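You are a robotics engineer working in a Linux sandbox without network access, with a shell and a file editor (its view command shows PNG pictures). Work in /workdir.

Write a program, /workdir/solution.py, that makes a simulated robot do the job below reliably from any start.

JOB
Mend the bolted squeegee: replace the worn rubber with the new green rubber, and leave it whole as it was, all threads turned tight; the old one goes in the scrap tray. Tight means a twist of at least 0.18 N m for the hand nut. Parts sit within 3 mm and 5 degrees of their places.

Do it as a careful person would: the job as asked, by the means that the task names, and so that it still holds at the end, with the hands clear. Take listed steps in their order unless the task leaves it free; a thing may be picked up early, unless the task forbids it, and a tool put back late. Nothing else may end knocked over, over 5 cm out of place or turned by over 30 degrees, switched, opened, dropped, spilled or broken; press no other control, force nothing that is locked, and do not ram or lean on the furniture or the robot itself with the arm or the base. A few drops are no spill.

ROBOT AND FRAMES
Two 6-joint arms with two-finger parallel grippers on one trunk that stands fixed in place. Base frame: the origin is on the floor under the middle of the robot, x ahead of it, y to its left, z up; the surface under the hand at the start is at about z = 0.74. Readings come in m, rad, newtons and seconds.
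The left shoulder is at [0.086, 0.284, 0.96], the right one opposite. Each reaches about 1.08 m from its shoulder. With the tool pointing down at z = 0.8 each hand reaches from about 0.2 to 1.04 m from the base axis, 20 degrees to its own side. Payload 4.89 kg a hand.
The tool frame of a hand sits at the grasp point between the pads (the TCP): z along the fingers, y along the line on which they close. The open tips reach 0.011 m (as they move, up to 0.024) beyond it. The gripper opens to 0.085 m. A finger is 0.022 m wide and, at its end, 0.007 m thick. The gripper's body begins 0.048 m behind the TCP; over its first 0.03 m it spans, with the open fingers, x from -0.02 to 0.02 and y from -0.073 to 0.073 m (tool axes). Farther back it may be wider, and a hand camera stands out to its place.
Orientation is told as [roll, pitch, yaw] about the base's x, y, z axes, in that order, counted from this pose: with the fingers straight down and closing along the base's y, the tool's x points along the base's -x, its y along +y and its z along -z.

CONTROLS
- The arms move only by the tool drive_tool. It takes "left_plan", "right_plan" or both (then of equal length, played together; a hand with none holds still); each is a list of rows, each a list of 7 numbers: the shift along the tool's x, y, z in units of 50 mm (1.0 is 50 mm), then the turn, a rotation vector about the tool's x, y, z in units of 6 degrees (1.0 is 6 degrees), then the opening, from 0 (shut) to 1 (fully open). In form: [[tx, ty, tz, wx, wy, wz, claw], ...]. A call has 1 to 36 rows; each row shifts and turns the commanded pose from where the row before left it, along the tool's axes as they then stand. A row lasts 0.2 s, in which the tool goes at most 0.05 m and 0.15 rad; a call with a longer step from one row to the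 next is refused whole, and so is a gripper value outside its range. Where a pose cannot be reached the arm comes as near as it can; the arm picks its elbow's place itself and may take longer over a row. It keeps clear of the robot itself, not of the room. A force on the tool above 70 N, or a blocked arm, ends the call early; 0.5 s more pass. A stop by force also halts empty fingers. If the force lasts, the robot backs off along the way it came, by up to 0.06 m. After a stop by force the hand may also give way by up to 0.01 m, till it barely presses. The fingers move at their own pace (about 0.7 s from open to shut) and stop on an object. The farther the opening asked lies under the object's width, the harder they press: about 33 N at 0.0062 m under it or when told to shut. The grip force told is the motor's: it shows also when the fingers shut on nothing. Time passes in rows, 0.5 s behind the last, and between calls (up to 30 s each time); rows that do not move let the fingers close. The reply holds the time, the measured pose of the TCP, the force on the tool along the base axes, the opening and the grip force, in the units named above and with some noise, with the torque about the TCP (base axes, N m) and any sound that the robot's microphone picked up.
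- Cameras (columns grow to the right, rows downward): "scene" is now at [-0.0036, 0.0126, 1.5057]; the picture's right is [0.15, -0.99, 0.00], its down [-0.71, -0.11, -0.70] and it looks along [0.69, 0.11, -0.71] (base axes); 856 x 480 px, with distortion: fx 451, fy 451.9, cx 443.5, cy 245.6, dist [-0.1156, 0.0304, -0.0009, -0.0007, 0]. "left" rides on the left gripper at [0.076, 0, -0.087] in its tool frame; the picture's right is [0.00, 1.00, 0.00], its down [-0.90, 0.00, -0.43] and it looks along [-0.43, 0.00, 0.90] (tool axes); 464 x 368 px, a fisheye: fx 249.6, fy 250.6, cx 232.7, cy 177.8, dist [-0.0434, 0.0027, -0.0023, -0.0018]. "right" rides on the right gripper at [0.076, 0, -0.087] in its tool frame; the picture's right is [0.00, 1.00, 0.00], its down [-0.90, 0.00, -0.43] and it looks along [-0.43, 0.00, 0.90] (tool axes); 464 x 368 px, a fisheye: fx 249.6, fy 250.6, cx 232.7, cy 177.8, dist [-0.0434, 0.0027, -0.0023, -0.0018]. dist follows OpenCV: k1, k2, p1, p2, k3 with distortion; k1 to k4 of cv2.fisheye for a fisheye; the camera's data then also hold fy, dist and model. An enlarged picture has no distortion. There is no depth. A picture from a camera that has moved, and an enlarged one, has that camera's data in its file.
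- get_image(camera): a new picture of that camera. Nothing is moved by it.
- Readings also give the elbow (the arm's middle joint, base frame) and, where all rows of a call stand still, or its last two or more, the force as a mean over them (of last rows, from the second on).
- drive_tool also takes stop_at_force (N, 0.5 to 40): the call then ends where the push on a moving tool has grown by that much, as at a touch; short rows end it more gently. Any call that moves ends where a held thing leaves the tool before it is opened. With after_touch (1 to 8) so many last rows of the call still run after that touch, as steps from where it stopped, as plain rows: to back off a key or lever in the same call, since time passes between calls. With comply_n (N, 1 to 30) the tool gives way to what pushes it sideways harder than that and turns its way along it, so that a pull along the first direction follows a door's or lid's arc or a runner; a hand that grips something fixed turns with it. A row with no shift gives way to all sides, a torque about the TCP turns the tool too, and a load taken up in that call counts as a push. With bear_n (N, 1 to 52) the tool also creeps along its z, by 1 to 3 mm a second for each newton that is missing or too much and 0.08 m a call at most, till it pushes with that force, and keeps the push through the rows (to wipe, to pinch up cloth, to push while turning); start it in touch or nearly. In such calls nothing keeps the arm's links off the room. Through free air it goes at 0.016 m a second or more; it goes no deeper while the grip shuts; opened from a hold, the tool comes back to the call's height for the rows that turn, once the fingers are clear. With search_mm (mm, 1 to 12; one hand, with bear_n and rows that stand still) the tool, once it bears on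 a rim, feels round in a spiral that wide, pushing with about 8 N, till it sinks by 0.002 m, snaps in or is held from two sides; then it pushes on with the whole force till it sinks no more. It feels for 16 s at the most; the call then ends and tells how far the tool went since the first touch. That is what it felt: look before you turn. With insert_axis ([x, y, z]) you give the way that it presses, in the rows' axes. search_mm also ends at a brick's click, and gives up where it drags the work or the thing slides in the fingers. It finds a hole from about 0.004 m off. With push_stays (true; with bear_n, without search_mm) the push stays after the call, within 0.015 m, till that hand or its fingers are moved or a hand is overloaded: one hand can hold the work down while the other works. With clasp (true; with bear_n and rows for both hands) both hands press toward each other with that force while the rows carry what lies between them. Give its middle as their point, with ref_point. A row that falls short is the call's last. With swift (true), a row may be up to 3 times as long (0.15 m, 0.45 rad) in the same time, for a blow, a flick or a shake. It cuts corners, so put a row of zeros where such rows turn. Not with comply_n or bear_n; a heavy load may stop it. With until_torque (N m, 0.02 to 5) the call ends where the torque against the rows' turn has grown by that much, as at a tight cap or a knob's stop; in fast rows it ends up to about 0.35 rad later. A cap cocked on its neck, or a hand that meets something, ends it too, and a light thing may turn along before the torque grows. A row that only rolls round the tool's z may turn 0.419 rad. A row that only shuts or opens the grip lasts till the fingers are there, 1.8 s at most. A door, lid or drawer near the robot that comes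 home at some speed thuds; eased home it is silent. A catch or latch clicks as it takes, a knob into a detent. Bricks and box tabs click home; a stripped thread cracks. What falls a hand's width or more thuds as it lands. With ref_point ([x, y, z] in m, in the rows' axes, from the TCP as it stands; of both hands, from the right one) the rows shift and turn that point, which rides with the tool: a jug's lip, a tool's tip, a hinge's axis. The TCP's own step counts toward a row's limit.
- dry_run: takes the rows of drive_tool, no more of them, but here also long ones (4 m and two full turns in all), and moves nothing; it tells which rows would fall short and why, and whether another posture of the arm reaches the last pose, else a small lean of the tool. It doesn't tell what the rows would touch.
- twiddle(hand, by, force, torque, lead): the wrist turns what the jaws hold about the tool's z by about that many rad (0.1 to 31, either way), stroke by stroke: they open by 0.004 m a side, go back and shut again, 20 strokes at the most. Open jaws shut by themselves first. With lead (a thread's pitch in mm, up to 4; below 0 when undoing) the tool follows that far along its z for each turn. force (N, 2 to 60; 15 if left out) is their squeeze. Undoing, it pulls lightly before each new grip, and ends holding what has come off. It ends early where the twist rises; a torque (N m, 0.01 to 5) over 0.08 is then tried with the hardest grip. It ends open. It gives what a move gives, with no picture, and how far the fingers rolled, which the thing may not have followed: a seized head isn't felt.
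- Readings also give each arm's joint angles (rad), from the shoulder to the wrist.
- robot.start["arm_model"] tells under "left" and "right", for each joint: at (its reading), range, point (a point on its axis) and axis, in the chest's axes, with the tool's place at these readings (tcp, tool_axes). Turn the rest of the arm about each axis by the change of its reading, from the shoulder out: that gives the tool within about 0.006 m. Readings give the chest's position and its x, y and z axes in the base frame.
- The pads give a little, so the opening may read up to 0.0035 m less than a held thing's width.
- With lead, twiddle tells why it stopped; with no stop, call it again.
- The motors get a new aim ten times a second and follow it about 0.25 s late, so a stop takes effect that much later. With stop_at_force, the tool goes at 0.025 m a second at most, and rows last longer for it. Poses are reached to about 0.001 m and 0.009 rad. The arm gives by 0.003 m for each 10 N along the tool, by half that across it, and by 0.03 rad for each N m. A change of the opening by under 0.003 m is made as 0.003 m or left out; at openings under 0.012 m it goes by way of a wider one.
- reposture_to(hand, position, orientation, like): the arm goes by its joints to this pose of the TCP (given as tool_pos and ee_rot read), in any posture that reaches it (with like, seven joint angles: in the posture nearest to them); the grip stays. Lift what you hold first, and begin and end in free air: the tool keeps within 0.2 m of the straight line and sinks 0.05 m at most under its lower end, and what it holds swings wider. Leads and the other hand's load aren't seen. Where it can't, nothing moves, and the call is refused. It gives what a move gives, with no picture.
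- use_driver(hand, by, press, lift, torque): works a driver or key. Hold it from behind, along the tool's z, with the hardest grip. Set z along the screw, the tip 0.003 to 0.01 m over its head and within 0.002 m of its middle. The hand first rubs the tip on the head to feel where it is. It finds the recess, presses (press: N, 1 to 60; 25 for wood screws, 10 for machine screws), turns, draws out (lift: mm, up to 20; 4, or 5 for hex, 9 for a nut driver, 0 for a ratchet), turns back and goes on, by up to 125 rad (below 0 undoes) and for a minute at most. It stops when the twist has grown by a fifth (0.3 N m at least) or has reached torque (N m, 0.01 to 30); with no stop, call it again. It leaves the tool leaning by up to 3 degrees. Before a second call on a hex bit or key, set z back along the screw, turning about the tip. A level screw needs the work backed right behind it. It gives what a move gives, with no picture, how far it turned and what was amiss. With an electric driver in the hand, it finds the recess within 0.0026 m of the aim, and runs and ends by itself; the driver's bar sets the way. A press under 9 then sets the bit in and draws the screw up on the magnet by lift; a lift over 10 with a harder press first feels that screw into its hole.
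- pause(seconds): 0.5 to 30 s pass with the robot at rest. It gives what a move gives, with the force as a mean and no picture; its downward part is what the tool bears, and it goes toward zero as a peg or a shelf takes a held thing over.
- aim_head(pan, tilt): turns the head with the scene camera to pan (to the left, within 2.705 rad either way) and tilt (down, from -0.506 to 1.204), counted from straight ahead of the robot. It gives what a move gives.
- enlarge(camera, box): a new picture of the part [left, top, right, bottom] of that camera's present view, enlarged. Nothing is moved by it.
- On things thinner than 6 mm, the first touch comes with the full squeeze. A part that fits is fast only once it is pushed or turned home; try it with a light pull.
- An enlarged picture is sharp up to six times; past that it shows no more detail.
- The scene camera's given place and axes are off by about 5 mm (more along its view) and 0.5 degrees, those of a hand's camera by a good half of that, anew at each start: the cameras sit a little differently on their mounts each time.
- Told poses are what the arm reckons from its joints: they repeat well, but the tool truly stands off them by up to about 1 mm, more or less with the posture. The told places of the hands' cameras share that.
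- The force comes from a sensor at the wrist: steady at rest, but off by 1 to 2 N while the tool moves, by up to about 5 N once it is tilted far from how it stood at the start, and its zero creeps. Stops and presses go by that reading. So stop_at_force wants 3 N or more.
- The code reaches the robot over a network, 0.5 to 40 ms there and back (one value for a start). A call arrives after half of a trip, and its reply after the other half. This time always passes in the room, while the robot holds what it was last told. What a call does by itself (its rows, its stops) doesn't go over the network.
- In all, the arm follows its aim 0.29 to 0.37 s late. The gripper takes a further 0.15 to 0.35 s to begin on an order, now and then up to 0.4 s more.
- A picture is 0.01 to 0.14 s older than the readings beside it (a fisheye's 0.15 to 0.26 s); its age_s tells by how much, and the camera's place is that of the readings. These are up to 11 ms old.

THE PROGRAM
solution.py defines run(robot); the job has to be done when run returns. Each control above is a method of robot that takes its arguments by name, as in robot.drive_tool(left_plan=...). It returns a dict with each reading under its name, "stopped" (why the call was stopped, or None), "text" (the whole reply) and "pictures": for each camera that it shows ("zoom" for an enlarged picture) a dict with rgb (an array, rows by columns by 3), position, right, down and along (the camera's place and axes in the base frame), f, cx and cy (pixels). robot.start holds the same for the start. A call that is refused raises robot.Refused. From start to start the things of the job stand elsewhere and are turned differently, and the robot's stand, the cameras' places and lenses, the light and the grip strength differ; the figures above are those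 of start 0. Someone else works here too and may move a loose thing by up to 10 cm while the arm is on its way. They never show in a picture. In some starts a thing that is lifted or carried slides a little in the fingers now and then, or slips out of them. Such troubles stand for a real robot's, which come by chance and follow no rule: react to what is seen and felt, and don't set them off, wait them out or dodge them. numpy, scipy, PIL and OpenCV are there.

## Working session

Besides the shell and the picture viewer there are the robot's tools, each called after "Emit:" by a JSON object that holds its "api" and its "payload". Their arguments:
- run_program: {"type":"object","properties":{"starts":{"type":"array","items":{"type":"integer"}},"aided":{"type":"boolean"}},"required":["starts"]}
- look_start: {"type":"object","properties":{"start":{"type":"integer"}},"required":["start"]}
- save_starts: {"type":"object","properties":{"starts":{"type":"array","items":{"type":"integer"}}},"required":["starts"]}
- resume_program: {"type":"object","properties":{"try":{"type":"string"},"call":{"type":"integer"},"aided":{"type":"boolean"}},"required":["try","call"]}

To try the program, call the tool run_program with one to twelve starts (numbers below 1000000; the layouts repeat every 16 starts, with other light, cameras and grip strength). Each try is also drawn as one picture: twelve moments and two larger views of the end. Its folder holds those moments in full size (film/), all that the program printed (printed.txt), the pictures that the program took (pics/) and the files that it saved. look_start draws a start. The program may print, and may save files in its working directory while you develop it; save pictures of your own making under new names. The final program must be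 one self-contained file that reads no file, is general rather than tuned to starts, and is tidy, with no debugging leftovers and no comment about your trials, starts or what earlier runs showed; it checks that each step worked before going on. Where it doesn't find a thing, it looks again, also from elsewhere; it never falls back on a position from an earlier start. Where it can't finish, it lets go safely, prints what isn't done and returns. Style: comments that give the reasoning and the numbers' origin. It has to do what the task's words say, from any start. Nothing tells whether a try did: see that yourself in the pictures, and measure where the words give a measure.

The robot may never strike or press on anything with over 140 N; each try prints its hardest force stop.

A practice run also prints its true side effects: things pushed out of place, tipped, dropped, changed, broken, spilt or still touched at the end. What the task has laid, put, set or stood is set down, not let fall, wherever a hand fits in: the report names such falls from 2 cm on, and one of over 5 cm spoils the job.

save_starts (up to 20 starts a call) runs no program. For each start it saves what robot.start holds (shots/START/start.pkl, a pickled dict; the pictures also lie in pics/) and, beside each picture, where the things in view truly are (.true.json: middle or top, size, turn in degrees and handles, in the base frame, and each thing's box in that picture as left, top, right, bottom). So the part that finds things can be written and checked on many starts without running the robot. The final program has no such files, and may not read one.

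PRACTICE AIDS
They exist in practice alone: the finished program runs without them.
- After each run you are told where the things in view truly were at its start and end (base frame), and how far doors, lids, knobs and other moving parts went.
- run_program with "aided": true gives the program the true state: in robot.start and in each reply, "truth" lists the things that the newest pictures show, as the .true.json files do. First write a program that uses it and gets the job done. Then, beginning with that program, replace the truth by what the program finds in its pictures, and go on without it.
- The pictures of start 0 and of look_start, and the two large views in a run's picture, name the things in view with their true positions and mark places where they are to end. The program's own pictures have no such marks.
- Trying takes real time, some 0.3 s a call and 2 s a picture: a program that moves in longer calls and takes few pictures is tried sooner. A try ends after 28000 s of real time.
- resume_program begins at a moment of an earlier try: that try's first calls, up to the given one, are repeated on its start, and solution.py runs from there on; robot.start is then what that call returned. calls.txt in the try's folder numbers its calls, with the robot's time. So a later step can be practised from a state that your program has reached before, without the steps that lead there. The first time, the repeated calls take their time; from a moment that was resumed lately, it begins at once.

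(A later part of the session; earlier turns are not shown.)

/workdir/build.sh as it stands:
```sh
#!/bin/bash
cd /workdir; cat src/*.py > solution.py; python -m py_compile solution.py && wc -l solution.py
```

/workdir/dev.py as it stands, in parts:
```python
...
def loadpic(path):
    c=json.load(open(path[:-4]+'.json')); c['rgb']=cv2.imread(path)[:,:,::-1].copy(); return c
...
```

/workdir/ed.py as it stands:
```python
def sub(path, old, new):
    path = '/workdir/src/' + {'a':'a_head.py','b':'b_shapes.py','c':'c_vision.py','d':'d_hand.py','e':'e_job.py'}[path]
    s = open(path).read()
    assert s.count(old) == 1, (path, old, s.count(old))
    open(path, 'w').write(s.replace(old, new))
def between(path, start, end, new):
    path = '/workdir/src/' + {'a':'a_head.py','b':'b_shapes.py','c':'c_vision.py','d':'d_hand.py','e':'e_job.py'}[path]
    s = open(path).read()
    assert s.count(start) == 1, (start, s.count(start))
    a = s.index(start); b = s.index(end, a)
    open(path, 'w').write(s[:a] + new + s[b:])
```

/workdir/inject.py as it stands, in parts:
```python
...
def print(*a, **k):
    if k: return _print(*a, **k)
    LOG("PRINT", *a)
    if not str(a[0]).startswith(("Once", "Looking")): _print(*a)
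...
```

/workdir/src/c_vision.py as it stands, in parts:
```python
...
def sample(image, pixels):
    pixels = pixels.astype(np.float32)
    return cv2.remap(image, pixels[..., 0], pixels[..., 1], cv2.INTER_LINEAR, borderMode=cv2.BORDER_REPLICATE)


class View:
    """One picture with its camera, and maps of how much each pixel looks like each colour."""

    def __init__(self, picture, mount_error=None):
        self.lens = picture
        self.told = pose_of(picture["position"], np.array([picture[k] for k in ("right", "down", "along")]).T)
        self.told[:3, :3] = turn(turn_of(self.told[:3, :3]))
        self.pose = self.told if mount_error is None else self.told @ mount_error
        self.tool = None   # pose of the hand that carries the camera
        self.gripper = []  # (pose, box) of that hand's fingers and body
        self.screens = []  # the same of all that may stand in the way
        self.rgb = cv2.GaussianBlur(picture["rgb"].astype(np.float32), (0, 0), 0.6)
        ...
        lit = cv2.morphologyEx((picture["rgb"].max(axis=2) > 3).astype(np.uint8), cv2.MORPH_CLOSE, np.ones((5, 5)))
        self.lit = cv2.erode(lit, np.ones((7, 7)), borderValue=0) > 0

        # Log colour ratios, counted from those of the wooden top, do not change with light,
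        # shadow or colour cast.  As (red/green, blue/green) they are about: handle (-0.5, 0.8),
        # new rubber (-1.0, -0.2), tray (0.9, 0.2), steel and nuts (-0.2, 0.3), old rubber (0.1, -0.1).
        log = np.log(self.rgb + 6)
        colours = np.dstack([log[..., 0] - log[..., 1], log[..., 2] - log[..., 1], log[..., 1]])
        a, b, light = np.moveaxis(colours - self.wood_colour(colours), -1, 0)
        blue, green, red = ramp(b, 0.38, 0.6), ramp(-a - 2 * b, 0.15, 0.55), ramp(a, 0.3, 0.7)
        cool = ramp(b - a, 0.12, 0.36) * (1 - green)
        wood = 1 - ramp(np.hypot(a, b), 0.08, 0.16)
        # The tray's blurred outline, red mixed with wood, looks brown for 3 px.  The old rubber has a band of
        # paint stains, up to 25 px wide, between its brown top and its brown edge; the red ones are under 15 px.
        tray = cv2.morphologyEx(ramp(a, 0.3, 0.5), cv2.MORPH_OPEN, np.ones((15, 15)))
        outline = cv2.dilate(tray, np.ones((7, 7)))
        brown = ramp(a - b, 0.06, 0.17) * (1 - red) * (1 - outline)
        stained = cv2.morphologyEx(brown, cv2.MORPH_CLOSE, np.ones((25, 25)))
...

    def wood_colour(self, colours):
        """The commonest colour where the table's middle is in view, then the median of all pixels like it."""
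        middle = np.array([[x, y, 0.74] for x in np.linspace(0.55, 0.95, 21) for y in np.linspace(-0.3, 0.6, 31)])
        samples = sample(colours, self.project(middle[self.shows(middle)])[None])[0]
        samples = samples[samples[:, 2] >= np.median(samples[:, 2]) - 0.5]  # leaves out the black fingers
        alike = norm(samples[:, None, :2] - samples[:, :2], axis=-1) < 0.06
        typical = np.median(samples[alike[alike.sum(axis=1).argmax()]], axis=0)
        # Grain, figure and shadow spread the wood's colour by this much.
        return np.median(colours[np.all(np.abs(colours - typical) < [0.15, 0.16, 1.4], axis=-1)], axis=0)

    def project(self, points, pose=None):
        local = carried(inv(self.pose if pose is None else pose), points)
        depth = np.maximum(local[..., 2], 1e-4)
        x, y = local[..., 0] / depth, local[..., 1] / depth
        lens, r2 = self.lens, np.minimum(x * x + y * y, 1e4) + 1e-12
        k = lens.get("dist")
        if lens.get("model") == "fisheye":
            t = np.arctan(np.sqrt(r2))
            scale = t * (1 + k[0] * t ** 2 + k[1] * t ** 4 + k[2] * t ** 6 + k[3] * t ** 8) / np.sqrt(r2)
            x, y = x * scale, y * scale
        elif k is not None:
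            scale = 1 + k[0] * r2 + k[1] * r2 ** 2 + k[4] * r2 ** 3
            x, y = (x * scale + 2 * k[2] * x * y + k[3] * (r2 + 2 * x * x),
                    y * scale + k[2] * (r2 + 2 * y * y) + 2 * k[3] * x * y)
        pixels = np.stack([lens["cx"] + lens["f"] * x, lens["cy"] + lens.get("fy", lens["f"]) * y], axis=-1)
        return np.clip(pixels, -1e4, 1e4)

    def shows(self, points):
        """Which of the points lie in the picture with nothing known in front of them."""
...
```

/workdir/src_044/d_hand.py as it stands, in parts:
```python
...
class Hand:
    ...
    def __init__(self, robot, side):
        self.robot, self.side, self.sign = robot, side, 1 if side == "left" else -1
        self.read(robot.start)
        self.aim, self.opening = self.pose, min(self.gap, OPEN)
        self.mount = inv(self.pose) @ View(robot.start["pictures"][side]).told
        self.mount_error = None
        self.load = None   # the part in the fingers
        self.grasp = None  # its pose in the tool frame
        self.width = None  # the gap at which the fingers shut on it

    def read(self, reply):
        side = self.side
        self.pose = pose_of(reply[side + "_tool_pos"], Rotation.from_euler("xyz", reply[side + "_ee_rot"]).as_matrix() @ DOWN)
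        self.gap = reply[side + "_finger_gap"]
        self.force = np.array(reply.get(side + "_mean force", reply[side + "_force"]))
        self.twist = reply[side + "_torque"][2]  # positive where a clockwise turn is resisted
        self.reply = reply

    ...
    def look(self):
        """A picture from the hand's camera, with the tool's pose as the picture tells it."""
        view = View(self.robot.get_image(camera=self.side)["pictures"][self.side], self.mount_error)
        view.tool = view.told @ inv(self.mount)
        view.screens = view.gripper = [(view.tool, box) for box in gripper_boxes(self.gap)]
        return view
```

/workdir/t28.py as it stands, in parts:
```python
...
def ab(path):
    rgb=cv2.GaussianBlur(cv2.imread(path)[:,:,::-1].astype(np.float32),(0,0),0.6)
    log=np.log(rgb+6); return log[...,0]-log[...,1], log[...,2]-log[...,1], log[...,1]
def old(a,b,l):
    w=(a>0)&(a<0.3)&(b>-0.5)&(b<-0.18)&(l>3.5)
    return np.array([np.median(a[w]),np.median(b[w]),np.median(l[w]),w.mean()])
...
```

```bash
cd /workdir; python - <<'E'
from ed import *
between('c', '    def wood_colour(self, colours):', '    def project(self', '''    def commonest(self, colours):
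        """The commonest pair of colour ratios on the middle of the table: the wood's, with this camera's cast."""
        middle = np.array([[x, y, 0.74] for x in np.linspace(0.55, 0.95, 21) for y in np.linspace(-0.5, 0.6, 45)])
        samples = sample(colours, self.project(middle[self.shows(middle)])[None])[0]
        ratios = samples[samples[:, 2] > np.percentile(samples[:, 2], 80) - 0.7, :2]  # without the black fingers
        alike = norm(ratios[:, None] - ratios, axis=-1) < 0.06
        return np.median(ratios[alike[alike.sum(axis=1).argmax()]], axis=0)

''')
sub('c', '''        a, b, light = np.moveaxis(colours - self.wood_colour(colours), -1, 0)
''', '''        self.wood = self.commonest(colours) if wood is None else wood
        # Figure and shadow spread the wood's ratios by 0.15; what is darker than 27 grey levels is mostly grain.
        table = np.all(np.abs(colours[..., :2] - self.wood) < 0.15, axis=-1) & (colours[..., 2] > 3.5)
        a, b, light = np.moveaxis(colours - np.median(colours[table], axis=0), -1, 0)
''')
sub('c', 'def __init__(self, picture, mount_error=None):', 'def __init__(self, picture, mount_error=None, wood=None):')
sub('d', '''        self.mount = inv(self.pose) @ View(robot.start["pictures"][side]).told
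''', '''        first = View(robot.start["pictures"][side])
        self.mount = inv(self.pose) @ first.told
        self.wood = first.wood  # later, close to the work, the fingers may hide the table's middle
''')
sub('d', '''["pictures"][self.side], self.mount_error)''', '''["pictures"][self.side], self.mount_error, self.wood)''')
E
sed -n 19,66p src/c_vision.py
cat > t32.py <<'E'
exec(open('t28.py').read().split("if __name__")[0])
rows=[]; seen=set()
for d in sorted(glob.glob('shots/*'))+sorted(glob.glob('runs/0[24]*_start*')):
    n=d.split('start')[-1].split('/')[-1]
    if n in seen: continue
    seen.add(n)
    for cam in ('left','right','scene'):
        f=f'{d}/pics/000_{cam}.png'
        if not os.path.exists(f): continue
        pic=loadpic(f); v=View(pic); x=ab(f)
        g=pic['rgb'].astype(np.float32)[...,1]; w=v.maps['wood']>0.9
        noise=np.median(np.abs(g-cv2.GaussianBlur(g,(0,0),1))[w])*1.48
        middle = np.array([[x_, y, 0.74] for x_ in np.linspace(0.55, 0.95, 21) for y in np.linspace(-0.5, 0.6, 45)])
        ok=v.shows(middle); share=sample(v.maps['wood'],v.project(middle[ok])[None]).mean()
        rows.append((n,cam,*v.wood,np.median(x[2][w]),noise,ok.sum(),share,*old(*x)[:2]))
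v=np.array([r[2:] for r in rows]); print(len(seen),'starts')
for cam in ('left','right','scene'):
    u=v[[r[1]==cam for r in rows]]; print(cam,'min',u.min(0),'max',u.max(0),'sd',u.std(0))
for i in np.argsort(-norm(v[:,:2]-[.14,-.33],axis=1))[:8]: print(rows[i][:2],v[i])
E
python t32.py
```

```text
class View:
    """One picture with its camera, and maps of how much each pixel looks like each colour."""

    def __init__(self, picture, mount_error=None, wood=None):
        self.lens = picture
        self.told = pose_of(picture["position"], np.array([picture[k] for k in ("right", "down", "along")]).T)
        self.told[:3, :3] = turn(turn_of(self.told[:3, :3]))
        self.pose = self.told if mount_error is None else self.told @ mount_error
        self.tool = None   # pose of the hand that carries the camera
        self.gripper = []  # (pose, box) of that hand's fingers and body
        self.screens = []  # the same of all that may stand in the way
        self.rgb = cv2.GaussianBlur(picture["rgb"].astype(np.float32), (0, 0), 0.6)

        # A fisheye's picture is black outside its circle.
        lit = cv2.morphologyEx((picture["rgb"].max(axis=2) > 3).astype(np.uint8), cv2.MORPH_CLOSE, np.ones((5, 5)))
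        self.lit = cv2.erode(lit, np.ones((7, 7)), borderValue=0) > 0

        # Log colour ratios, counted from those of the wooden top, do not change with light,
        # shadow or colour cast.  As (red/green, blue/green) they are about: handle (-0.5, 0.8),
        # new rubber (-1.0, -0.2), tray (0.9, 0.2), steel and nuts (-0.2, 0.3), old rubber (0.1, -0.1).
        log = np.log(self.rgb + 6)
        colours = np.dstack([log[..., 0] - log[..., 1], log[..., 2] - log[..., 1], log[..., 1]])
        self.wood = self.commonest(colours) if wood is None else wood
        # Figure and shadow spread the wood's ratios by 0.15; what is darker than 27 grey levels is mostly grain.
        table = np.all(np.abs(colours[..., :2] - self.wood) < 0.15, axis=-1) & (colours[..., 2] > 3.5)
        a, b, light = np.moveaxis(colours - np.median(colours[table], axis=0), -1, 0)
        blue, green, red = ramp(b, 0.38, 0.6), ramp(-a - 2 * b, 0.15, 0.55), ramp(a, 0.3, 0.7)
        cool = ramp(b - a, 0.12, 0.36) * (1 - green)
        wood = 1 - ramp(np.hypot(a, b), 0.08, 0.16)
        # The tray's blurred outline, red mixed with wood, looks brown for 3 px.  The old rubber has a band of
        # paint stains, up to 25 px wide, between its brown top and its brown edge; the red ones are under 15 px.
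        tray = cv2.morphologyEx(ramp(a, 0.3, 0.5), cv2.MORPH_OPEN, np.ones((15, 15)))
        outline = cv2.dilate(tray, np.ones((7, 7)))
        brown = ramp(a - b, 0.06, 0.17) * (1 - red) * (1 - outline)
        stained = cv2.morphologyEx(brown, cv2.MORPH_CLOSE, np.ones((25, 25)))
        stained = np.maximum(stained, cv2.dilate(stained, np.ones((9, 9))) * outline)
        brown = np.maximum(brown, stained * (1 - wood) * (1 - tray))
        grey = cool * (1 - blue)
        if picture.get("model") == "fisheye":  # the hand's own shadow is as dark as a nut, but not grey
            dark = grey * ramp(-light, 0.05, 0.4)
        else:  # to the head a nut is a speck of no clear colour, at under half the wood's brightness
            dark = ramp(-light, 0.5, 0.9) * (1 - np.maximum.reduce([red, green, blue]))
        self.maps = {"blue": blue, "green": green, "red": red, "cool": cool, "grey": grey,
                     "wood": wood, "dark": dark, "brown": brown}

    def commonest(self, colours):
        """The commonest pair of colour ratios on the middle of the table: the wood's, with this camera's cast."""
        middle = np.array([[x, y, 0.74] for x in np.linspace(0.55, 0.95, 21) for y in np.linspace(-0.5, 0.6, 45)])
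84 starts
left min [  0.06  -0.43   4.68   1.07 583.     0.64   0.06  -0.42] max [  0.24  -0.26   5.33   2.68 926.     0.87   0.23  -0.26] sd [ 0.03  0.04  0.12  0.38 86.11  0.05  0.03  0.04]
right min [ -0.05  -0.44   4.71   0.97 567.     0.61   0.04  -0.43] max [  0.23  -0.26   5.22   3.13 929.     0.85   0.22  -0.23] sd [ 0.04  0.04  0.11  0.41 84.15  0.06  0.04  0.04]
scene min [  0.08  -0.41   4.27   1.32 945.     0.72   0.08  -0.4 ] max [  0.23  -0.27   5.01   3.18 945.     0.9    0.22  -0.27] sd [0.03 0.04 0.11 0.42 0.   0.05 0.03 0.03]
('70', 'right') [ -0.05  -0.26   5.08   2.43 929.     0.68   0.06  -0.23]
('53', 'right') [  0.23  -0.43   4.88   1.43 797.     0.67   0.22  -0.42]
('53', 'left') [  0.21  -0.43   4.88   1.11 780.     0.72   0.21  -0.42]
('70', 'scene') [  0.23  -0.41   4.58   2.09 945.     0.76   0.22  -0.4 ]
('32', 'right') [  0.18  -0.44   4.99   2.18 882.     0.69   0.18  -0.43]
('35', 'scene') [  0.23  -0.41   4.65   2.56 945.     0.81   0.22  -0.39]
('35', 'right') [  0.22  -0.41   4.83   1.67 824.     0.73   0.22  -0.4 ]
('7', 'left') [  0.24  -0.38   5.02   1.64 832.     0.76   0.23  -0.38]
```

```bash
cd /workdir; python - <<'E'
from ed import *
sub('c', 'mount_error=None, wood=None):', 'mount_error=None, tint=None):')
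sub('c', 'self.wood = self.commonest(colours) if wood is None else wood', 'self.tint = self.wood_tint(colours) if tint is None else tint')
sub('c', 'colours[..., :2] - self.wood)', 'colours[..., :2] - self.tint)')
sub('c', '''    def commonest(self, colours):
        """The commonest pair of colour ratios on the middle of the table: the wood's, with this camera's cast."""''',
'''    def wood_tint(self, colours):
        """The wood's two ratios in this camera's colour cast: the commonest pair on the middle of the table."""''')
sub('d', 'self.wood = first.wood', 'self.tint = first.tint')
sub('d', 'self.mount_error, self.wood)', 'self.mount_error, self.tint)')
E
sed -i 's/\*v.wood,/*v.tint,/' t32.py
```

```text
(no output)
```

Emit:
{"api": "save_starts", "payload": {"starts": [1020,1021,1022,1023,1024,1025,1026,1027,1028,1029,1030,1031,1032,1033,1034,1035,1036,1037,1038,1039]}}

```text
shots/1020: start.pkl, pics/000_scene.true.json, pics/000_right.true.json, pics/000_left.true.json
shots/1021: start.pkl, pics/000_scene.true.json, pics/000_right.true.json, pics/000_left.true.json
shots/1022: start.pkl, pics/000_scene.true.json, pics/000_right.true.json, pics/000_left.true.json
shots/1023: start.pkl, pics/000_scene.true.json, pics/000_right.true.json, pics/000_left.true.json
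shots/1024: start.pkl, pics/000_scene.true.json, pics/000_right.true.json, pics/000_left.true.json
shots/1025: start.pkl, pics/000_scene.true.json, pics/000_right.true.json, pics/000_left.true.json
shots/1026: start.pkl, pics/000_scene.true.json, pics/000_right.true.json, pics/000_left.true.json
shots/1027: start.pkl, pics/000_scene.true.json, pics/000_right.true.json, pics/000_left.true.json
shots/1028: start.pkl, pics/000_scene.true.json, pics/000_right.true.json, pics/000_left.true.json
shots/1029: start.pkl, pics/000_scene.true.json, pics/000_right.true.json, pics/000_left.true.json
shots/1030: start.pkl, pics/000_scene.true.json, pics/000_right.true.json, pics/000_left.true.json
shots/1031: start.pkl, pics/000_scene.true.json, pics/000_right.true.json, pics/000_left.true.json
shots/1032: start.pkl, pics/000_scene.true.json, pics/000_right.true.json, pics/000_left.true.json
shots/1033: start.pkl, pics/000_scene.true.json, pics/000_right.true.json, pics/000_left.true.json
shots/1034: start.pkl, pics/000_scene.true.json, pics/000_right.true.json, pics/000_left.true.json
shots/1035: start.pkl, pics/000_scene.true.json, pics/000_right.true.json, pics/000_left.true.json
shots/1036: start.pkl, pics/000_scene.true.json, pics/000_right.true.json, pics/000_left.true.json
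shots/1037: start.pkl, pics/000_scene.true.json, pics/000_right.true.json, pics/000_left.true.json
shots/1038: start.pkl, pics/000_scene.true.json, pics/000_right.true.json, pics/000_left.true.json
shots/1039: start.pkl, pics/000_scene.true.json, pics/000_right.true.json, pics/000_left.true.json
```

Emit:
{"api": "save_starts", "payload": {"starts": [1040,1041,1042,1043,1044,1045,1046,1047,1048,1049,1050,1051,1052,1053,1054,1055,1056,1057,1058,1059]}}

```text
shots/1040: start.pkl, pics/000_scene.true.json, pics/000_right.true.json, pics/000_left.true.json
shots/1041: start.pkl, pics/000_scene.true.json, pics/000_right.true.json, pics/000_left.true.json
shots/1042: start.pkl, pics/000_scene.true.json, pics/000_right.true.json, pics/000_left.true.json
shots/1043: start.pkl, pics/000_scene.true.json, pics/000_right.true.json, pics/000_left.true.json
shots/1044: start.pkl, pics/000_scene.true.json, pics/000_right.true.json, pics/000_left.true.json
shots/1045: start.pkl, pics/000_scene.true.json, pics/000_right.true.json, pics/000_left.true.json
shots/1046: start.pkl, pics/000_scene.true.json, pics/000_right.true.json, pics/000_left.true.json
shots/1047: start.pkl, pics/000_scene.true.json, pics/000_right.true.json, pics/000_left.true.json
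shots/1048: start.pkl, pics/000_scene.true.json, pics/000_right.true.json, pics/000_left.true.json
shots/1049: start.pkl, pics/000_scene.true.json, pics/000_right.true.json, pics/000_left.true.json
shots/1050: start.pkl, pics/000_scene.true.json, pics/000_right.true.json, pics/000_left.true.json
shots/1051: start.pkl, pics/000_scene.true.json, pics/000_right.true.json, pics/000_left.true.json
shots/1052: start.pkl, pics/000_scene.true.json, pics/000_right.true.json, pics/000_left.true.json
shots/1053: start.pkl, pics/000_scene.true.json, pics/000_right.true.json, pics/000_left.true.json
shots/1054: start.pkl, pics/000_scene.true.json, pics/000_right.true.json, pics/000_left.true.json
shots/1055: start.pkl, pics/000_scene.true.json, pics/000_right.true.json, pics/000_left.true.json
shots/1056: start.pkl, pics/000_scene.true.json, pics/000_right.true.json, pics/000_left.true.json
shots/1057: start.pkl, pics/000_scene.true.json, pics/000_right.true.json, pics/000_left.true.json
shots/1058: start.pkl, pics/000_scene.true.json, pics/000_right.true.json, pics/000_left.true.json
shots/1059: start.pkl, pics/000_scene.true.json, pics/000_right.true.json, pics/000_left.true.json
```

Emit:
{"api": "save_starts", "payload": {"starts": [1060,1061,1062,1063,1064,1065,1066,1067,1068,1069,1070,1071,1072,1073,1074,1075,1076,1077,1078,1079]}}

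```text
shots/1060: start.pkl, pics/000_scene.true.json, pics/000_right.true.json, pics/000_left.true.json
shots/1061: start.pkl, pics/000_scene.true.json, pics/000_right.true.json, pics/000_left.true.json
shots/1062: start.pkl, pics/000_scene.true.json, pics/000_right.true.json, pics/000_left.true.json
shots/1063: start.pkl, pics/000_scene.true.json, pics/000_right.true.json, pics/000_left.true.json
shots/1064: start.pkl, pics/000_scene.true.json, pics/000_right.true.json, pics/000_left.true.json
shots/1065: start.pkl, pics/000_scene.true.json, pics/000_right.true.json, pics/000_left.true.json
shots/1066: start.pkl, pics/000_scene.true.json, pics/000_right.true.json, pics/000_left.true.json
shots/1067: start.pkl, pics/000_scene.true.json, pics/000_right.true.json, pics/000_left.true.json
shots/1068: start.pkl, pics/000_scene.true.json, pics/000_right.true.json, pics/000_left.true.json
shots/1069: start.pkl, pics/000_scene.true.json, pics/000_right.true.json, pics/000_left.true.json
shots/1070: start.pkl, pics/000_scene.true.json, pics/000_right.true.json, pics/000_left.true.json
shots/1071: start.pkl, pics/000_scene.true.json, pics/000_right.true.json, pics/000_left.true.json
shots/1072: start.pkl, pics/000_scene.true.json, pics/000_right.true.json, pics/000_left.true.json
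shots/1073: start.pkl, pics/000_scene.true.json, pics/000_right.true.json, pics/000_left.true.json
shots/1074: start.pkl, pics/000_scene.true.json, pics/000_right.true.json, pics/000_left.true.json
shots/1075: start.pkl, pics/000_scene.true.json, pics/000_right.true.json, pics/000_left.true.json
shots/1076: start.pkl, pics/000_scene.true.json, pics/000_right.true.json, pics/000_left.true.json
shots/1077: start.pkl, pics/000_scene.true.json, pics/000_right.true.json, pics/000_left.true.json
shots/1078: start.pkl, pics/000_scene.true.json, pics/000_right.true.json, pics/000_left.true.json
shots/1079: start.pkl, pics/000_scene.true.json, pics/000_right.true.json, pics/000_left.true.json
```

Emit:
{"api": "save_starts", "payload": {"starts": [1080,1081,1082,1083,1084,1085,1086,1087,1088,1089,1090,1091,1092,1093,1094,1095,1096,1097,1098,1099]}}

```text
shots/1080: start.pkl, pics/000_scene.true.json, pics/000_right.true.json, pics/000_left.true.json
shots/1081: start.pkl, pics/000_scene.true.json, pics/000_right.true.json, pics/000_left.true.json
shots/1082: start.pkl, pics/000_scene.true.json, pics/000_right.true.json, pics/000_left.true.json
shots/1083: start.pkl, pics/000_scene.true.json, pics/000_right.true.json, pics/000_left.true.json
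shots/1084: start.pkl, pics/000_scene.true.json, pics/000_right.true.json, pics/000_left.true.json
shots/1085: start.pkl, pics/000_scene.true.json, pics/000_right.true.json, pics/000_left.true.json
shots/1086: start.pkl, pics/000_scene.true.json, pics/000_right.true.json, pics/000_left.true.json
shots/1087: start.pkl, pics/000_scene.true.json, pics/000_right.true.json, pics/000_left.true.json
shots/1088: start.pkl, pics/000_scene.true.json, pics/000_right.true.json, pics/000_left.true.json
shots/1089: start.pkl, pics/000_scene.true.json, pics/000_right.true.json, pics/000_left.true.json
shots/1090: start.pkl, pics/000_scene.true.json, pics/000_right.true.json, pics/000_left.true.json
shots/1091: start.pkl, pics/000_scene.true.json, pics/000_right.true.json, pics/000_left.true.json
shots/1092: start.pkl, pics/000_scene.true.json, pics/000_right.true.json, pics/000_left.true.json
shots/1093: start.pkl, pics/000_scene.true.json, pics/000_right.true.json, pics/000_left.true.json
shots/1094: start.pkl, pics/000_scene.true.json, pics/000_right.true.json, pics/000_left.true.json
shots/1095: start.pkl, pics/000_scene.true.json, pics/000_right.true.json, pics/000_left.true.json
shots/1096: start.pkl, pics/000_scene.true.json, pics/000_right.true.json, pics/000_left.true.json
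shots/1097: start.pkl, pics/000_scene.true.json, pics/000_right.true.json, pics/000_left.true.json
shots/1098: start.pkl, pics/000_scene.true.json, pics/000_right.true.json, pics/000_left.true.json
shots/1099: start.pkl, pics/000_scene.true.json, pics/000_right.true.json, pics/000_left.true.json
```

```bash
cd /workdir; cat >> t32.py <<'E'
for name,col,sg in (('dark',2,1),('bright',2,-1),('grain',3,-1),('share',5,1)):
    print(name,[(rows[i][0],rows[i][1],round(v[i,col],2)) for i in np.argsort(sg*v[:,col])[:6]])
E
python t32.py | sed 's/np.float64//g; s/np.float32//g'
```

```text
164 starts
left min [  0.03  -0.43   4.68   1.   583.     0.64   0.03  -0.42] max [  0.25  -0.23   5.33   2.75 933.     0.87   0.24  -0.23] sd [ 0.03  0.04  0.11  0.39 83.43  0.05  0.03  0.04]
right min [ -0.07  -0.44   4.57   0.86 567.     0.6    0.04  -0.43] max [  0.24  -0.22   5.31   3.13 931.     0.85   0.24  -0.2 ] sd [ 0.04  0.04  0.11  0.39 76.95  0.06  0.04  0.04]
scene min [  0.06  -0.46   4.27   1.32 945.     0.7    0.06  -0.41] max [  0.28  -0.27   5.01   3.37 945.     0.9    0.23  -0.27] sd [0.04 0.04 0.12 0.43 0.   0.05 0.03 0.03]
('1095', 'right') [ -0.07  -0.22   5.21   1.53 697.     0.84   0.07  -0.2 ]
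('70', 'right') [ -0.05  -0.26   5.08   2.43 929.     0.68   0.06  -0.23]
('1065', 'scene') [  0.28  -0.46   4.43   2.79 945.     0.85   0.23  -0.39]
('1031', 'left') [  0.03  -0.23   5.18   2.18 910.     0.8    0.03  -0.23]
('53', 'right') [  0.23  -0.43   4.88   1.43 797.     0.67   0.22  -0.42]
('1028', 'left') [  0.25  -0.41   4.87   1.92 805.     0.77   0.24  -0.41]
('1037', 'scene') [  0.23  -0.42   4.63   2.52 945.     0.8    0.21  -0.41]
('53', 'left') [  0.21  -0.43   4.88   1.11 780.     0.72   0.21  -0.42]
dark [('67', 'scene', (4.27)), ('52', 'scene', (4.4)), ('1041', 'scene', (4.4)), ('13', 'scene', (4.43)), ('1065', 'scene', (4.43)), ('1053', 'scene', (4.44))]
bright [('34', 'left', (5.33)), ('1039', 'right', (5.31)), ('1000', 'left', (5.26)), ('1092', 'right', (5.24)), ('1091', 'left', (5.24)), ('1016', 'left', (5.24))]
grain [('1050', 'scene', (3.37)), ('71', 'scene', (3.18)), ('1043', 'scene', (3.16)), ('1000', 'scene', (3.15)), ('1016', 'right', (3.13)), ('1027', 'scene', (3.1))]
share [('1077', 'right', (0.6)), ('1062', 'right', (0.61)), ('54', 'right', (0.61)), ('1093', 'right', (0.62)), ('1085', 'right', (0.62)), ('1014', 'right', (0.63))]
```

```bash
cd /workdir; ./build.sh
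```

```text
1503 solution.py
```

Emit:
{"api": "run_program", "payload": {"starts": [70,1095,1031,1065,1028,1039,1016,1041]}}

```text
start 70: the program ran to its end; ended at 1175 s after 604 calls; force stops 0; side effects: none; picture: runs/050_start70/film.png
truly, at the start (base frame, m): squeegee handle middle [0.762, 0.251, 0.758], turned -109.0 degrees; green rubber middle [0.871, 0.565, 0.765], turned -78.0 degrees; clamp bar middle [0.735, 0.26, 0.76], turned -109.0 degrees; hand nut middle [0.759, 0.331, 0.773], turned -109.0 degrees; hand nut middle [0.735, 0.26, 0.773], turned -109.0 degrees; hand nut middle [0.711, 0.189, 0.773], turned -109.0 degrees; worn rubber middle [0.724, 0.263, 0.751], turned -109.0 degrees; scrap tray top [0.88, -0.066, 0.744], turned -71.0 degrees; spares board middle [0.871, 0.565, 0.75], turned -78.0 degrees
truly, at the end (base frame, m): squeegee handle middle [0.775, 0.244, 0.758], turned -113.0 degrees; green rubber middle [0.738, 0.259, 0.751], turned -113.0 degrees; clamp bar middle [0.748, 0.255, 0.76], turned -113.0 degrees; hand nut middle [0.778, 0.324, 0.773], turned 137.0 degrees; hand nut middle [0.748, 0.255, 0.773], turned 71.0 degrees; hand nut middle [0.719, 0.186, 0.773], turned 66.0 degrees; worn rubber middle [0.879, -0.067, 0.748], turned -71.0 degrees; scrap tray top [0.88, -0.066, 0.744], turned -71.0 degrees; folded teal t-shirt middle [0.705, -0.479, 0.792], turned -90.0 degrees; folded teal t-shirt middle [0.712, -0.473, 0.771], turned -89.0 degrees; folded teal t-shirt middle [0.704, -0.481, 0.75], turned -91.0 degrees; spares board middle [0.871, 0.565, 0.75], turned -78.0 degrees
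Once more: the fingers did not close on the first nut.
Twist on the first nut: 0.30 N m.
Twist on the second nut: 0.37 N m.
Twist on the third nut: 0.35 N m.
The squeegee is mended.

start 1095: the program ran to its end; ended at 1133 s after 570 calls; force stops 0; side effects: none; picture: runs/050_start1095/film.png
truly, at the start (base frame, m): squeegee handle middle [0.837, 0.044, 0.758], turned -109.0 degrees; green rubber middle [0.908, 0.365, 0.765], turned -87.0 degrees; clamp bar middle [0.81, 0.053, 0.76], turned -109.0 degrees; hand nut middle [0.834, 0.124, 0.773], turned -109.0 degrees; hand nut middle [0.81, 0.053, 0.773], turned -109.0 degrees; hand nut middle [0.786, -0.018, 0.773], turned -109.0 degrees; worn rubber middle [0.8, 0.057, 0.751], turned -109.0 degrees; scrap tray top [0.982, -0.309, 0.744], turned -83.0 degrees; scrap tray middle [0.982, -0.309, 0.755], turned -83.0 degrees
truly, at the end (base frame, m): squeegee handle middle [0.843, 0.047, 0.758], turned -108.0 degrees; green rubber middle [0.806, 0.059, 0.751], turned -108.0 degrees; clamp bar middle [0.816, 0.056, 0.76], turned -108.0 degrees; hand nut middle [0.839, 0.127, 0.773], turned 74.0 degrees; hand nut middle [0.816, 0.055, 0.773], turned -117.0 degrees; hand nut middle [0.793, -0.016, 0.773], turned -92.0 degrees; worn rubber middle [0.984, -0.311, 0.748], turned -83.0 degrees; scrap tray top [0.982, -0.309, 0.744], turned -83.0 degrees; folded teal t-shirt middle [0.755, -0.679, 0.792], turned -90.0 degrees; folded teal t-shirt middle [0.762, -0.673, 0.771], turned -89.0 degrees; folded teal t-shirt middle [0.754, -0.681, 0.75], turned -91.0 degrees
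Twist on the first nut: 0.31 N m.
Twist on the second nut: 0.34 N m.
Twist on the third nut: 0.33 N m.
The squeegee is mended.

start 1031: the program ran to its end; ended at 1145 s after 565 calls; force stops 0; side effects: none; picture: runs/050_start1031/film.png
truly, at the start (base frame, m): squeegee handle middle [0.837, 0.044, 0.758], turned -109.0 degrees; green rubber middle [0.908, 0.365, 0.765], turned -87.0 degrees; clamp bar middle [0.81, 0.053, 0.76], turned -109.0 degrees; hand nut middle [0.834, 0.124, 0.773], turned -109.0 degrees; hand nut middle [0.81, 0.053, 0.773], turned -109.0 degrees; hand nut middle [0.786, -0.018, 0.773], turned -109.0 degrees; worn rubber middle [0.8, 0.057, 0.751], turned -109.0 degrees; scrap tray top [0.982, -0.309, 0.744], turned -83.0 degrees
truly, at the end (base frame, m): squeegee handle middle [0.844, 0.045, 0.758], turned -109.0 degrees; green rubber middle [0.807, 0.058, 0.751], turned -109.0 degrees; clamp bar middle [0.817, 0.054, 0.76], turned -109.0 degrees; hand nut middle [0.841, 0.125, 0.773], turned 73.0 degrees; hand nut middle [0.817, 0.054, 0.773], turned -110.0 degrees; hand nut middle [0.793, -0.017, 0.773], turned -89.0 degrees; worn rubber middle [0.983, -0.313, 0.748], turned -83.0 degrees; scrap tray top [0.982, -0.309, 0.744], turned -83.0 degrees; folded teal t-shirt middle [0.755, -0.679, 0.792], turned -90.0 degrees; folded teal t-shirt middle [0.762, -0.673, 0.771], turned -89.0 degrees; folded teal t-shirt middle [0.754, -0.681, 0.75], turned -91.0 degrees
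Twist on the first nut: 0.34 N m.
Twist on the second nut: 0.32 N m.
Twist on the third nut: 0.34 N m.
The squeegee is mended.

start 1065: the program ran to its end; ended at 1149 s after 578 calls; force stops 0; side effects: none; picture: runs/050_start1065/film.png
truly, at the start (base frame, m): squeegee handle middle [0.733, 0.15, 0.758], turned -97.0 degrees; green rubber middle [0.94, 0.481, 0.765], turned -100.0 degrees; clamp bar middle [0.705, 0.154, 0.76], turned -97.0 degrees; hand nut middle [0.714, 0.228, 0.773], turned -97.0 degrees; hand nut middle [0.705, 0.154, 0.773], turned -97.0 degrees; hand nut middle [0.695, 0.079, 0.773], turned -97.0 degrees; worn rubber middle [0.694, 0.155, 0.751], turned -97.0 degrees; scrap tray top [0.939, -0.134, 0.744], turned -101.0 degrees; spares board middle [0.94, 0.481, 0.75], turned -100.0 degrees
truly, at the end (base frame, m): squeegee handle middle [0.748, 0.156, 0.758], turned -92.0 degrees; green rubber middle [0.71, 0.157, 0.751], turned -92.0 degrees; clamp bar middle [0.719, 0.157, 0.76], turned -92.0 degrees; hand nut middle [0.722, 0.232, 0.773], turned -99.0 degrees; hand nut middle [0.72, 0.157, 0.773], turned -77.0 degrees; hand nut middle [0.717, 0.082, 0.773], turned -87.0 degrees; worn rubber middle [0.94, -0.137, 0.748], turned -102.0 degrees; scrap tray top [0.939, -0.134, 0.744], turned -101.0 degrees; folded teal t-shirt middle [0.705, -0.579, 0.792], turned -90.0 degrees; folded teal t-shirt middle [0.712, -0.573, 0.771], turned -89.0 degrees; folded teal t-shirt middle [0.704, -0.581, 0.75], turned -91.0 degrees
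Once more: the clamp bar slipped out of the fingers.
Twist on the first nut: 0.32 N m.
Twist on the second nut: 0.38 N m.
Twist on the third nut: 0.36 N m.
The squeegee is mended.

start 1028: the program ran to its end; ended at 1118 s after 567 calls; force stops 0; side effects: none; picture: runs/050_start1028/film.png
truly, at the start (base frame, m): squeegee handle middle [0.775, 0.12, 0.758], turned -123.0 degrees; green rubber middle [0.847, 0.402, 0.765], turned -108.0 degrees; clamp bar middle [0.751, 0.136, 0.76], turned -123.0 degrees; hand nut middle [0.793, 0.198, 0.773], turned -123.0 degrees; hand nut middle [0.751, 0.136, 0.773], turned -123.0 degrees; hand nut middle [0.71, 0.073, 0.773], turned -123.0 degrees; worn rubber middle [0.742, 0.142, 0.751], turned -123.0 degrees; scrap tray top [0.825, -0.242, 0.744], turned -96.0 degrees; spares board middle [0.847, 0.402, 0.75], turned -108.0 degrees; scrap tray middle [0.825, -0.242, 0.755], turned -96.0 degrees
truly, at the end (base frame, m): squeegee handle middle [0.783, 0.12, 0.758], turned -123.0 degrees; green rubber middle [0.751, 0.141, 0.751], turned -123.0 degrees; clamp bar middle [0.759, 0.135, 0.76], turned -123.0 degrees; hand nut middle [0.8, 0.198, 0.773], turned 54.0 degrees; hand nut middle [0.759, 0.135, 0.773], turned 55.0 degrees; hand nut middle [0.718, 0.073, 0.773], turned 60.0 degrees; worn rubber middle [0.825, -0.244, 0.748], turned -96.0 degrees; scrap tray top [0.825, -0.242, 0.744], turned -96.0 degrees; folded teal t-shirt middle [0.655, -0.629, 0.792], turned -90.0 degrees; folded teal t-shirt middle [0.662, -0.623, 0.771], turned -89.0 degrees; folded teal t-shirt middle [0.654, -0.631, 0.75], turned -91.0 degrees; spares board middle [0.847, 0.402, 0.75], turned -108.0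 degrees
Twist on the first nut: 0.33 N m.
Twist on the second nut: 0.31 N m.
Twist on the third nut: 0.37 N m.
The squeegee is mended.

start 1039: the program ran to its end; ended at 1101 s after 560 calls; force stops 0; side effects: none; picture: runs/050_start1039/film.png
truly, at the start (base frame, m): squeegee handle middle [0.815, 0.215, 0.758], turned -137.0 degrees; green rubber middle [0.848, 0.57, 0.765], turned -112.0 degrees; clamp bar middle [0.796, 0.236, 0.76], turned -137.0 degrees; hand nut middle [0.851, 0.287, 0.773], turned -137.0 degrees; hand nut middle [0.796, 0.236, 0.773], turned -137.0 degrees; hand nut middle [0.741, 0.184, 0.773], turned -137.0 degrees; worn rubber middle [0.788, 0.244, 0.751], turned -137.0 degrees; scrap tray top [0.9, -0.121, 0.744], turned -92.0 degrees; spares board middle [0.848, 0.57, 0.75], turned -112.0 degrees; scrap tray middle [0.9, -0.121, 0.755], turned -92.0 degrees
truly, at the end (base frame, m): squeegee handle middle [0.82, 0.215, 0.758], turned -136.0 degrees; green rubber middle [0.793, 0.243, 0.751], turned -135.0 degrees; clamp bar middle [0.801, 0.236, 0.76], turned -135.0 degrees; hand nut middle [0.854, 0.288, 0.773], turned 58.0 degrees; hand nut middle [0.8, 0.236, 0.773], turned 47.0 degrees; hand nut middle [0.747, 0.183, 0.773], turned 52.0 degrees; worn rubber middle [0.901, -0.124, 0.748], turned -92.0 degrees; scrap tray top [0.9, -0.121, 0.744], turned -91.0 degrees; folded teal t-shirt middle [0.655, -0.529, 0.792], turned -90.0 degrees; folded teal t-shirt middle [0.662, -0.523, 0.771], turned -89.0 degrees; folded teal t-shirt middle [0.654, -0.531, 0.75], turned -91.0 degrees; spares board middle [0.848, 0.57, 0.75], turned -112.0 degrees
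Twist on the first nut: 0.32 N m.
Twist on the second nut: 0.31 N m.
Twist on the third nut: 0.31 N m.
The squeegee is mended.

start 1016: the program ran to its end; ended at 1292 s after 662 calls; force stops 0; side effects: none; picture: runs/050_start1016/film.png
truly, at the start (base frame, m): squeegee handle middle [0.901, 0.208, 0.758], turned -64.0 degrees; green rubber middle [0.983, 0.509, 0.765], turned -106.0 degrees; clamp bar middle [0.876, 0.195, 0.76], turned -64.0 degrees; hand nut middle [0.842, 0.263, 0.773], turned -64.0 degrees; hand nut middle [0.876, 0.195, 0.773], turned -64.0 degrees; hand nut middle [0.909, 0.128, 0.773], turned -64.0 degrees; worn rubber middle [0.866, 0.191, 0.751], turned -64.0 degrees; scrap tray top [0.995, -0.092, 0.744], turned -105.0 degrees
truly, at the end (base frame, m): squeegee handle middle [0.902, 0.211, 0.758], turned -63.0 degrees; green rubber middle [0.868, 0.193, 0.751], turned -63.0 degrees; clamp bar middle [0.877, 0.198, 0.76], turned -63.0 degrees; hand nut middle [0.843, 0.265, 0.773], turned -54.0 degrees; hand nut middle [0.877, 0.198, 0.773], turned 127.0 degrees; hand nut middle [0.911, 0.131, 0.773], turned -48.0 degrees; worn rubber middle [1.008, -0.096, 0.748], turned -104.0 degrees; scrap tray top [0.994, -0.092, 0.744], turned -104.0 degrees; folded teal t-shirt middle [0.805, -0.529, 0.792], turned -90.0 degrees; folded teal t-shirt middle [0.812, -0.523, 0.771], turned -89.0 degrees; folded teal t-shirt middle [0.804, -0.531, 0.75], turned -91.0 degrees
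Once more: the worn rubber slipped out of the fingers.
Once more: the worn rubber was slid aside, to make room for the fingers.
Once more: the fingers met something beside the clamp bar.
Twist on the first nut: 0.34 N m.
Once more: the second nut has shifted in the fingers.
Twist on the second nut: 0.32 N m.
Twist on the third nut: 0.41 N m.
The squeegee is mended.

start 1041: the program ran to its end; ended at 1138 s after 575 calls; force stops 0; side effects: none; picture: runs/050_start1041/film.png
truly, at the start (base frame, m): squeegee handle middle [0.904, 0.218, 0.758], turned -98.0 degrees; green rubber middle [0.911, 0.569, 0.765], turned -123.0 degrees; clamp bar middle [0.876, 0.222, 0.76], turned -98.0 degrees; hand nut middle [0.886, 0.297, 0.773], turned -98.0 degrees; hand nut middle [0.876, 0.222, 0.773], turned -98.0 degrees; hand nut middle [0.866, 0.148, 0.773], turned -98.0 degrees; worn rubber middle [0.865, 0.224, 0.751], turned -98.0 degrees; scrap tray top [0.97, -0.127, 0.744], turned -90.0 degrees
truly, at the end (base frame, m): squeegee handle middle [0.921, 0.222, 0.758], turned -97.0 degrees; green rubber middle [0.882, 0.227, 0.751], turned -97.0 degrees; clamp bar middle [0.893, 0.226, 0.76], turned -96.0 degrees; hand nut middle [0.901, 0.3, 0.773], turned 87.0 degrees; hand nut middle [0.893, 0.226, 0.773], turned 77.0 degrees; hand nut middle [0.884, 0.151, 0.773], turned -97.0 degrees; worn rubber middle [0.978, -0.131, 0.748], turned -91.0 degrees; scrap tray top [0.97, -0.127, 0.744], turned -90.0 degrees; folded teal t-shirt middle [0.755, -0.529, 0.792], turned -90.0 degrees; folded teal t-shirt middle [0.762, -0.523, 0.771], turned -89.0 degrees; folded teal t-shirt middle [0.754, -0.531, 0.75], turned -91.0 degrees
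Looking for the scrap tray.
Twist on the first nut: 0.31 N m.
Twist on the second nut: 0.34 N m.
Twist on the third nut: 0.34 N m.
The squeegee is mended.
```

```bash
cd /workdir; grep -h -B4 -A1 "^LOST" runs/050_start1016/debug.txt | grep -v "close" | tail -12 | cut -c1-190; echo; grep -h "scrap tray n" runs/050_start1041/debug.txt | cut -c1-130; echo; for d in runs/050_*; do echo -n "${d#runs/050_start}: sunk-attempts $(grep -h '  sunk' $d/debug.txt | awk '{printf "%s ", $2}') | low shares: "; grep -h "  fit" $d/debug.txt | python -c "
import sys,re
m={}
for l in sys.stdin:
    g=re.match(r'\s*fit\d+ (.*) n\d+ share ([\d.]+)',l); k=g[1].split()[-1]+('H' if 'held' in l else ''); m.setdefault(k,[]).append(float(g[2]))
print({k:(min(v),sum(x<0.7 for x in v),len(v)) for k,v in m.items() if min(v)<0.7})"; done; grep -h "in tray" runs/050_*/debug.txt | tr '\n' ' '
```

```text
== put on the clamp bar 658.9
  fit90 clamp bar n2 share 1.00  [748.56 440.53 739.29] yaw -89.75 tilt 0.2
  fit91 clamp bar n2 share 1.00  [748.56 440.58 739.52] yaw -89.77 tilt 0.0
LOST the fingers met something beside the clamp bar 672.9 [0.75 0.44 0.77] stopped in row 9 (left hand): the force on the tool changed 
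  fit92 clamp bar n2 share 0.12  [760.56 467.63 739.72] yaw -89.40 tilt 0.4
--
  fit126 second nut n1 share 0.95  [700.14 169.66 739.61] yaw -62.89 tilt 0.0 held [ 0.43  0.42 27.68] change [-0.18  0.43  0.  ] [-0.    0.   -0.55]
  weight second nut 0.88 gap 0.0256 attempt 0
  fit127 squeegee n1 share 1.00  [876.15 195.9  739.52] yaw -63.28 tilt 0.0
  fit128 second nut n1 share 0.74  [874.45 194.2  787.3 ] yaw -150.82 tilt 0.3 held [-1.8   0.3  27.68] change [ 2.23 -0.19  0.  ] [0.  0.  0.8]
LOST the second nut has shifted in the fingers 943.5 [0.76 0.17 0.79] 
  fit129 second nut n2 share 0.98  [762.91 170.52 739.12] yaw -149.98 tilt 0.9

  fit36 scrap tray n1 share 1.00  [ 971.41 -127.97  739.92] yaw 89.66 tilt 0.0
  fit47 scrap tray n1 share 0.53  [ 971.53 -125.94  739.92] yaw 89.65 tilt 0.0
  fit48 scrap tray n1 share 0.53  [ 971.52 -125.96  739.92] yaw 89.65 tilt 0.0
  fit49 scrap tray n1 share 0.14  [971.95 -55.71 739.92] yaw 89.78 tilt 0.0
  fit50 scrap tray n1 share 0.88  [ 971.56 -126.64  739.92] yaw 89.63 tilt 0.0

1016: sunk-attempts 0 1 0 0 0 1 0  | low shares: {'rubber': (0.11, 13, 48), 'bar': (0.0, 7, 16)}
1028: sunk-attempts 0 0 0 1 0 0  | low shares: {'rubberH': (0.66, 1, 4), 'rubber': (0.08, 2, 17), 'tray': (0.0, 3, 5)}
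1031: sunk-attempts 0 0 0 0 0  | low shares: {'squeegee': (0.0, 2, 65), 'rubber': (0.0, 6, 17), 'tray': (0.0, 1, 4)}
1039: sunk-attempts 0 1 0 0 0 0  | low shares: {'rubber': (0.02, 1, 17)}
1041: sunk-attempts 0 0 0 0 0  | low shares: {'rubber': (0.0, 5, 26), 'tray': (0.14, 3, 5)}
1065: sunk-attempts 0 0 0 0 0  | low shares: {'rubber': (0.03, 2, 17), 'bar': (0.08, 3, 14)}
1095: sunk-attempts 0 0 0 0 0  | low shares: {'rubber': (0.05, 1, 17)}
70: sunk-attempts 0 0 0 0 1 0  | low shares: {'rubber': (0.04, 1, 17), 'tray': (0.0, 2, 5), 'nut': (0.0, 8, 19)}
  in tray [156.04 104.31   8.  ]   in tray [156.69 133.3    8.  ]   in tray [111.23  40.04  11.97]   in tray [110.6   25.88  12.52]   in tray [115.4   24.71  12.05]   in tray [111.66  25.14  11.66]   in tray [113.69  31.98  12.52]   in tray [110.99  27.53  12.11]   in tray [113.56  26.22  12.16]   in tray [112.57  24.51  11.96] 
```

```bash
cd /workdir; python build_final.py; awk 'length > 120 {print NR": "$0}' solution.py
```

```text
1465 lines; longest 146
333:                                             np.full(len(flat), foot), rim & (index == 0), (facing == foot) & (index == 0))])
341:     normals *= np.sign(np.sum(normals * (view.project(carried(pose, points + 0.1 * MM * outward)) - pixels), axis=1))[:, None]
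355:         line = np.where(shown.feet[:, None], sample(view.maps[WALLS.get(colour, colour)], pixels), sample(view.maps[colour], pixels))
416:             return np.concatenate([np.sum((view.project(carried(pose, points), nudged(camera, trial[6:])) - seen) * normals, axis=1)
485:         self.pose = pose_of(reply[side + "_tool_pos"], Rotation.from_euler("xyz", reply[side + "_ee_rot"]).as_matrix() @ DOWN)
759:         """Whether a part would lie in the table, in another nut, or in the squeegee's plate, which looks much like the bar.
776:             fits = [self.measure(views, part, guess, freedom, reach, MOUNT * (hand.mount_error is None)) for guess in guesses]
857:             lies_level = found and tilt_of(part.pose) < 2 * MM / part.size[1]  # good to about a millimetre over its width
898:                     tool = hand.with_wrist(pose_of(middle + height * UP, DOWN), min(first + quarter * math.pi / 2, WRIST_RANGE))
905:                 hand.mount = pose_of(np.mean(mounts, axis=0)[:3, 3], Rotation.from_matrix(np.array(mounts)[:, :3, :3]).mean().as_matrix())
925:             if spot[0] < self.squeegee.pose[0, 3] + 0.03 and all(hand.reaches(pose_of(spot + [0.03, 0, 0.15], DOWN)) for hand in hands):
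943:             self.sight(hand, self.squeegee, lambda: hand.leaned(self.over(hand, part.pose, 0.075)), part.size[1] + 0.012)
1017:         return inside.any() and not inside.all() and carried(part.pose, corners(part.box))[:, 2].max() < self.table + 0.015
1063:             return hand.hanging(nudged(tool, [0, 0, 7 * MM - finger_reach(nut.size[1]), 0, 0, 0]), self.table + 2.5 * MM)
1094:         hand.move(hand.leaned(hand.hanging(tool, max(hand.aim[2, 3] - hand.overhang(hand.aim), self.clear)), 0), 3 * MM, rest=2)
1108:             distances = [taken] + [shifted(sides, share * (sides[:3, 3] - view.pose[:3, 3])) for share in np.arange(-0.03, 0.031, 0.01)]
1109:             freedom, guesses = HELD_STRIP, [pose @ pose_of([along * MM, 0, 0]) for pose in distances for along in np.arange(-15, 15.1, 0.75)]
1138:             spot = self.free_spot(part, (hand.pose[:3, 3] if near is None else near) * [1, 1, 0] + self.table * UP, hands or [hand])
1142:                 spot = min((spot, spot @ part.half_turn), key=lambda p: abs(hand.wrist(p @ inv(hand.grasp)) - hand.wrist(hand.aim)))
1222:             radius, angle = 0.5 * MM * math.sqrt(max(0, attempt - 1)), 2.4 * attempt  # the golden angle spreads them evenly
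1362:         seen = likeliest([view], nut.shape, [shifted(pose, up * MM * UP) for up in range(-1, 8) for pose in lobe_turns(nut.pose)])
1446:                 ("take off the clamp bar", lambda: self.bring(left, bar, lambda: self.put_aside(left, left.pose[:3, 3] + [-0.1, 0.2, 0]))),
1450:                 *[(f"put on and tighten the {nut.name}", lambda nut=nut: self.bring(left, nut, lambda: self.screw_on(nut))) for nut in self.nuts],
```

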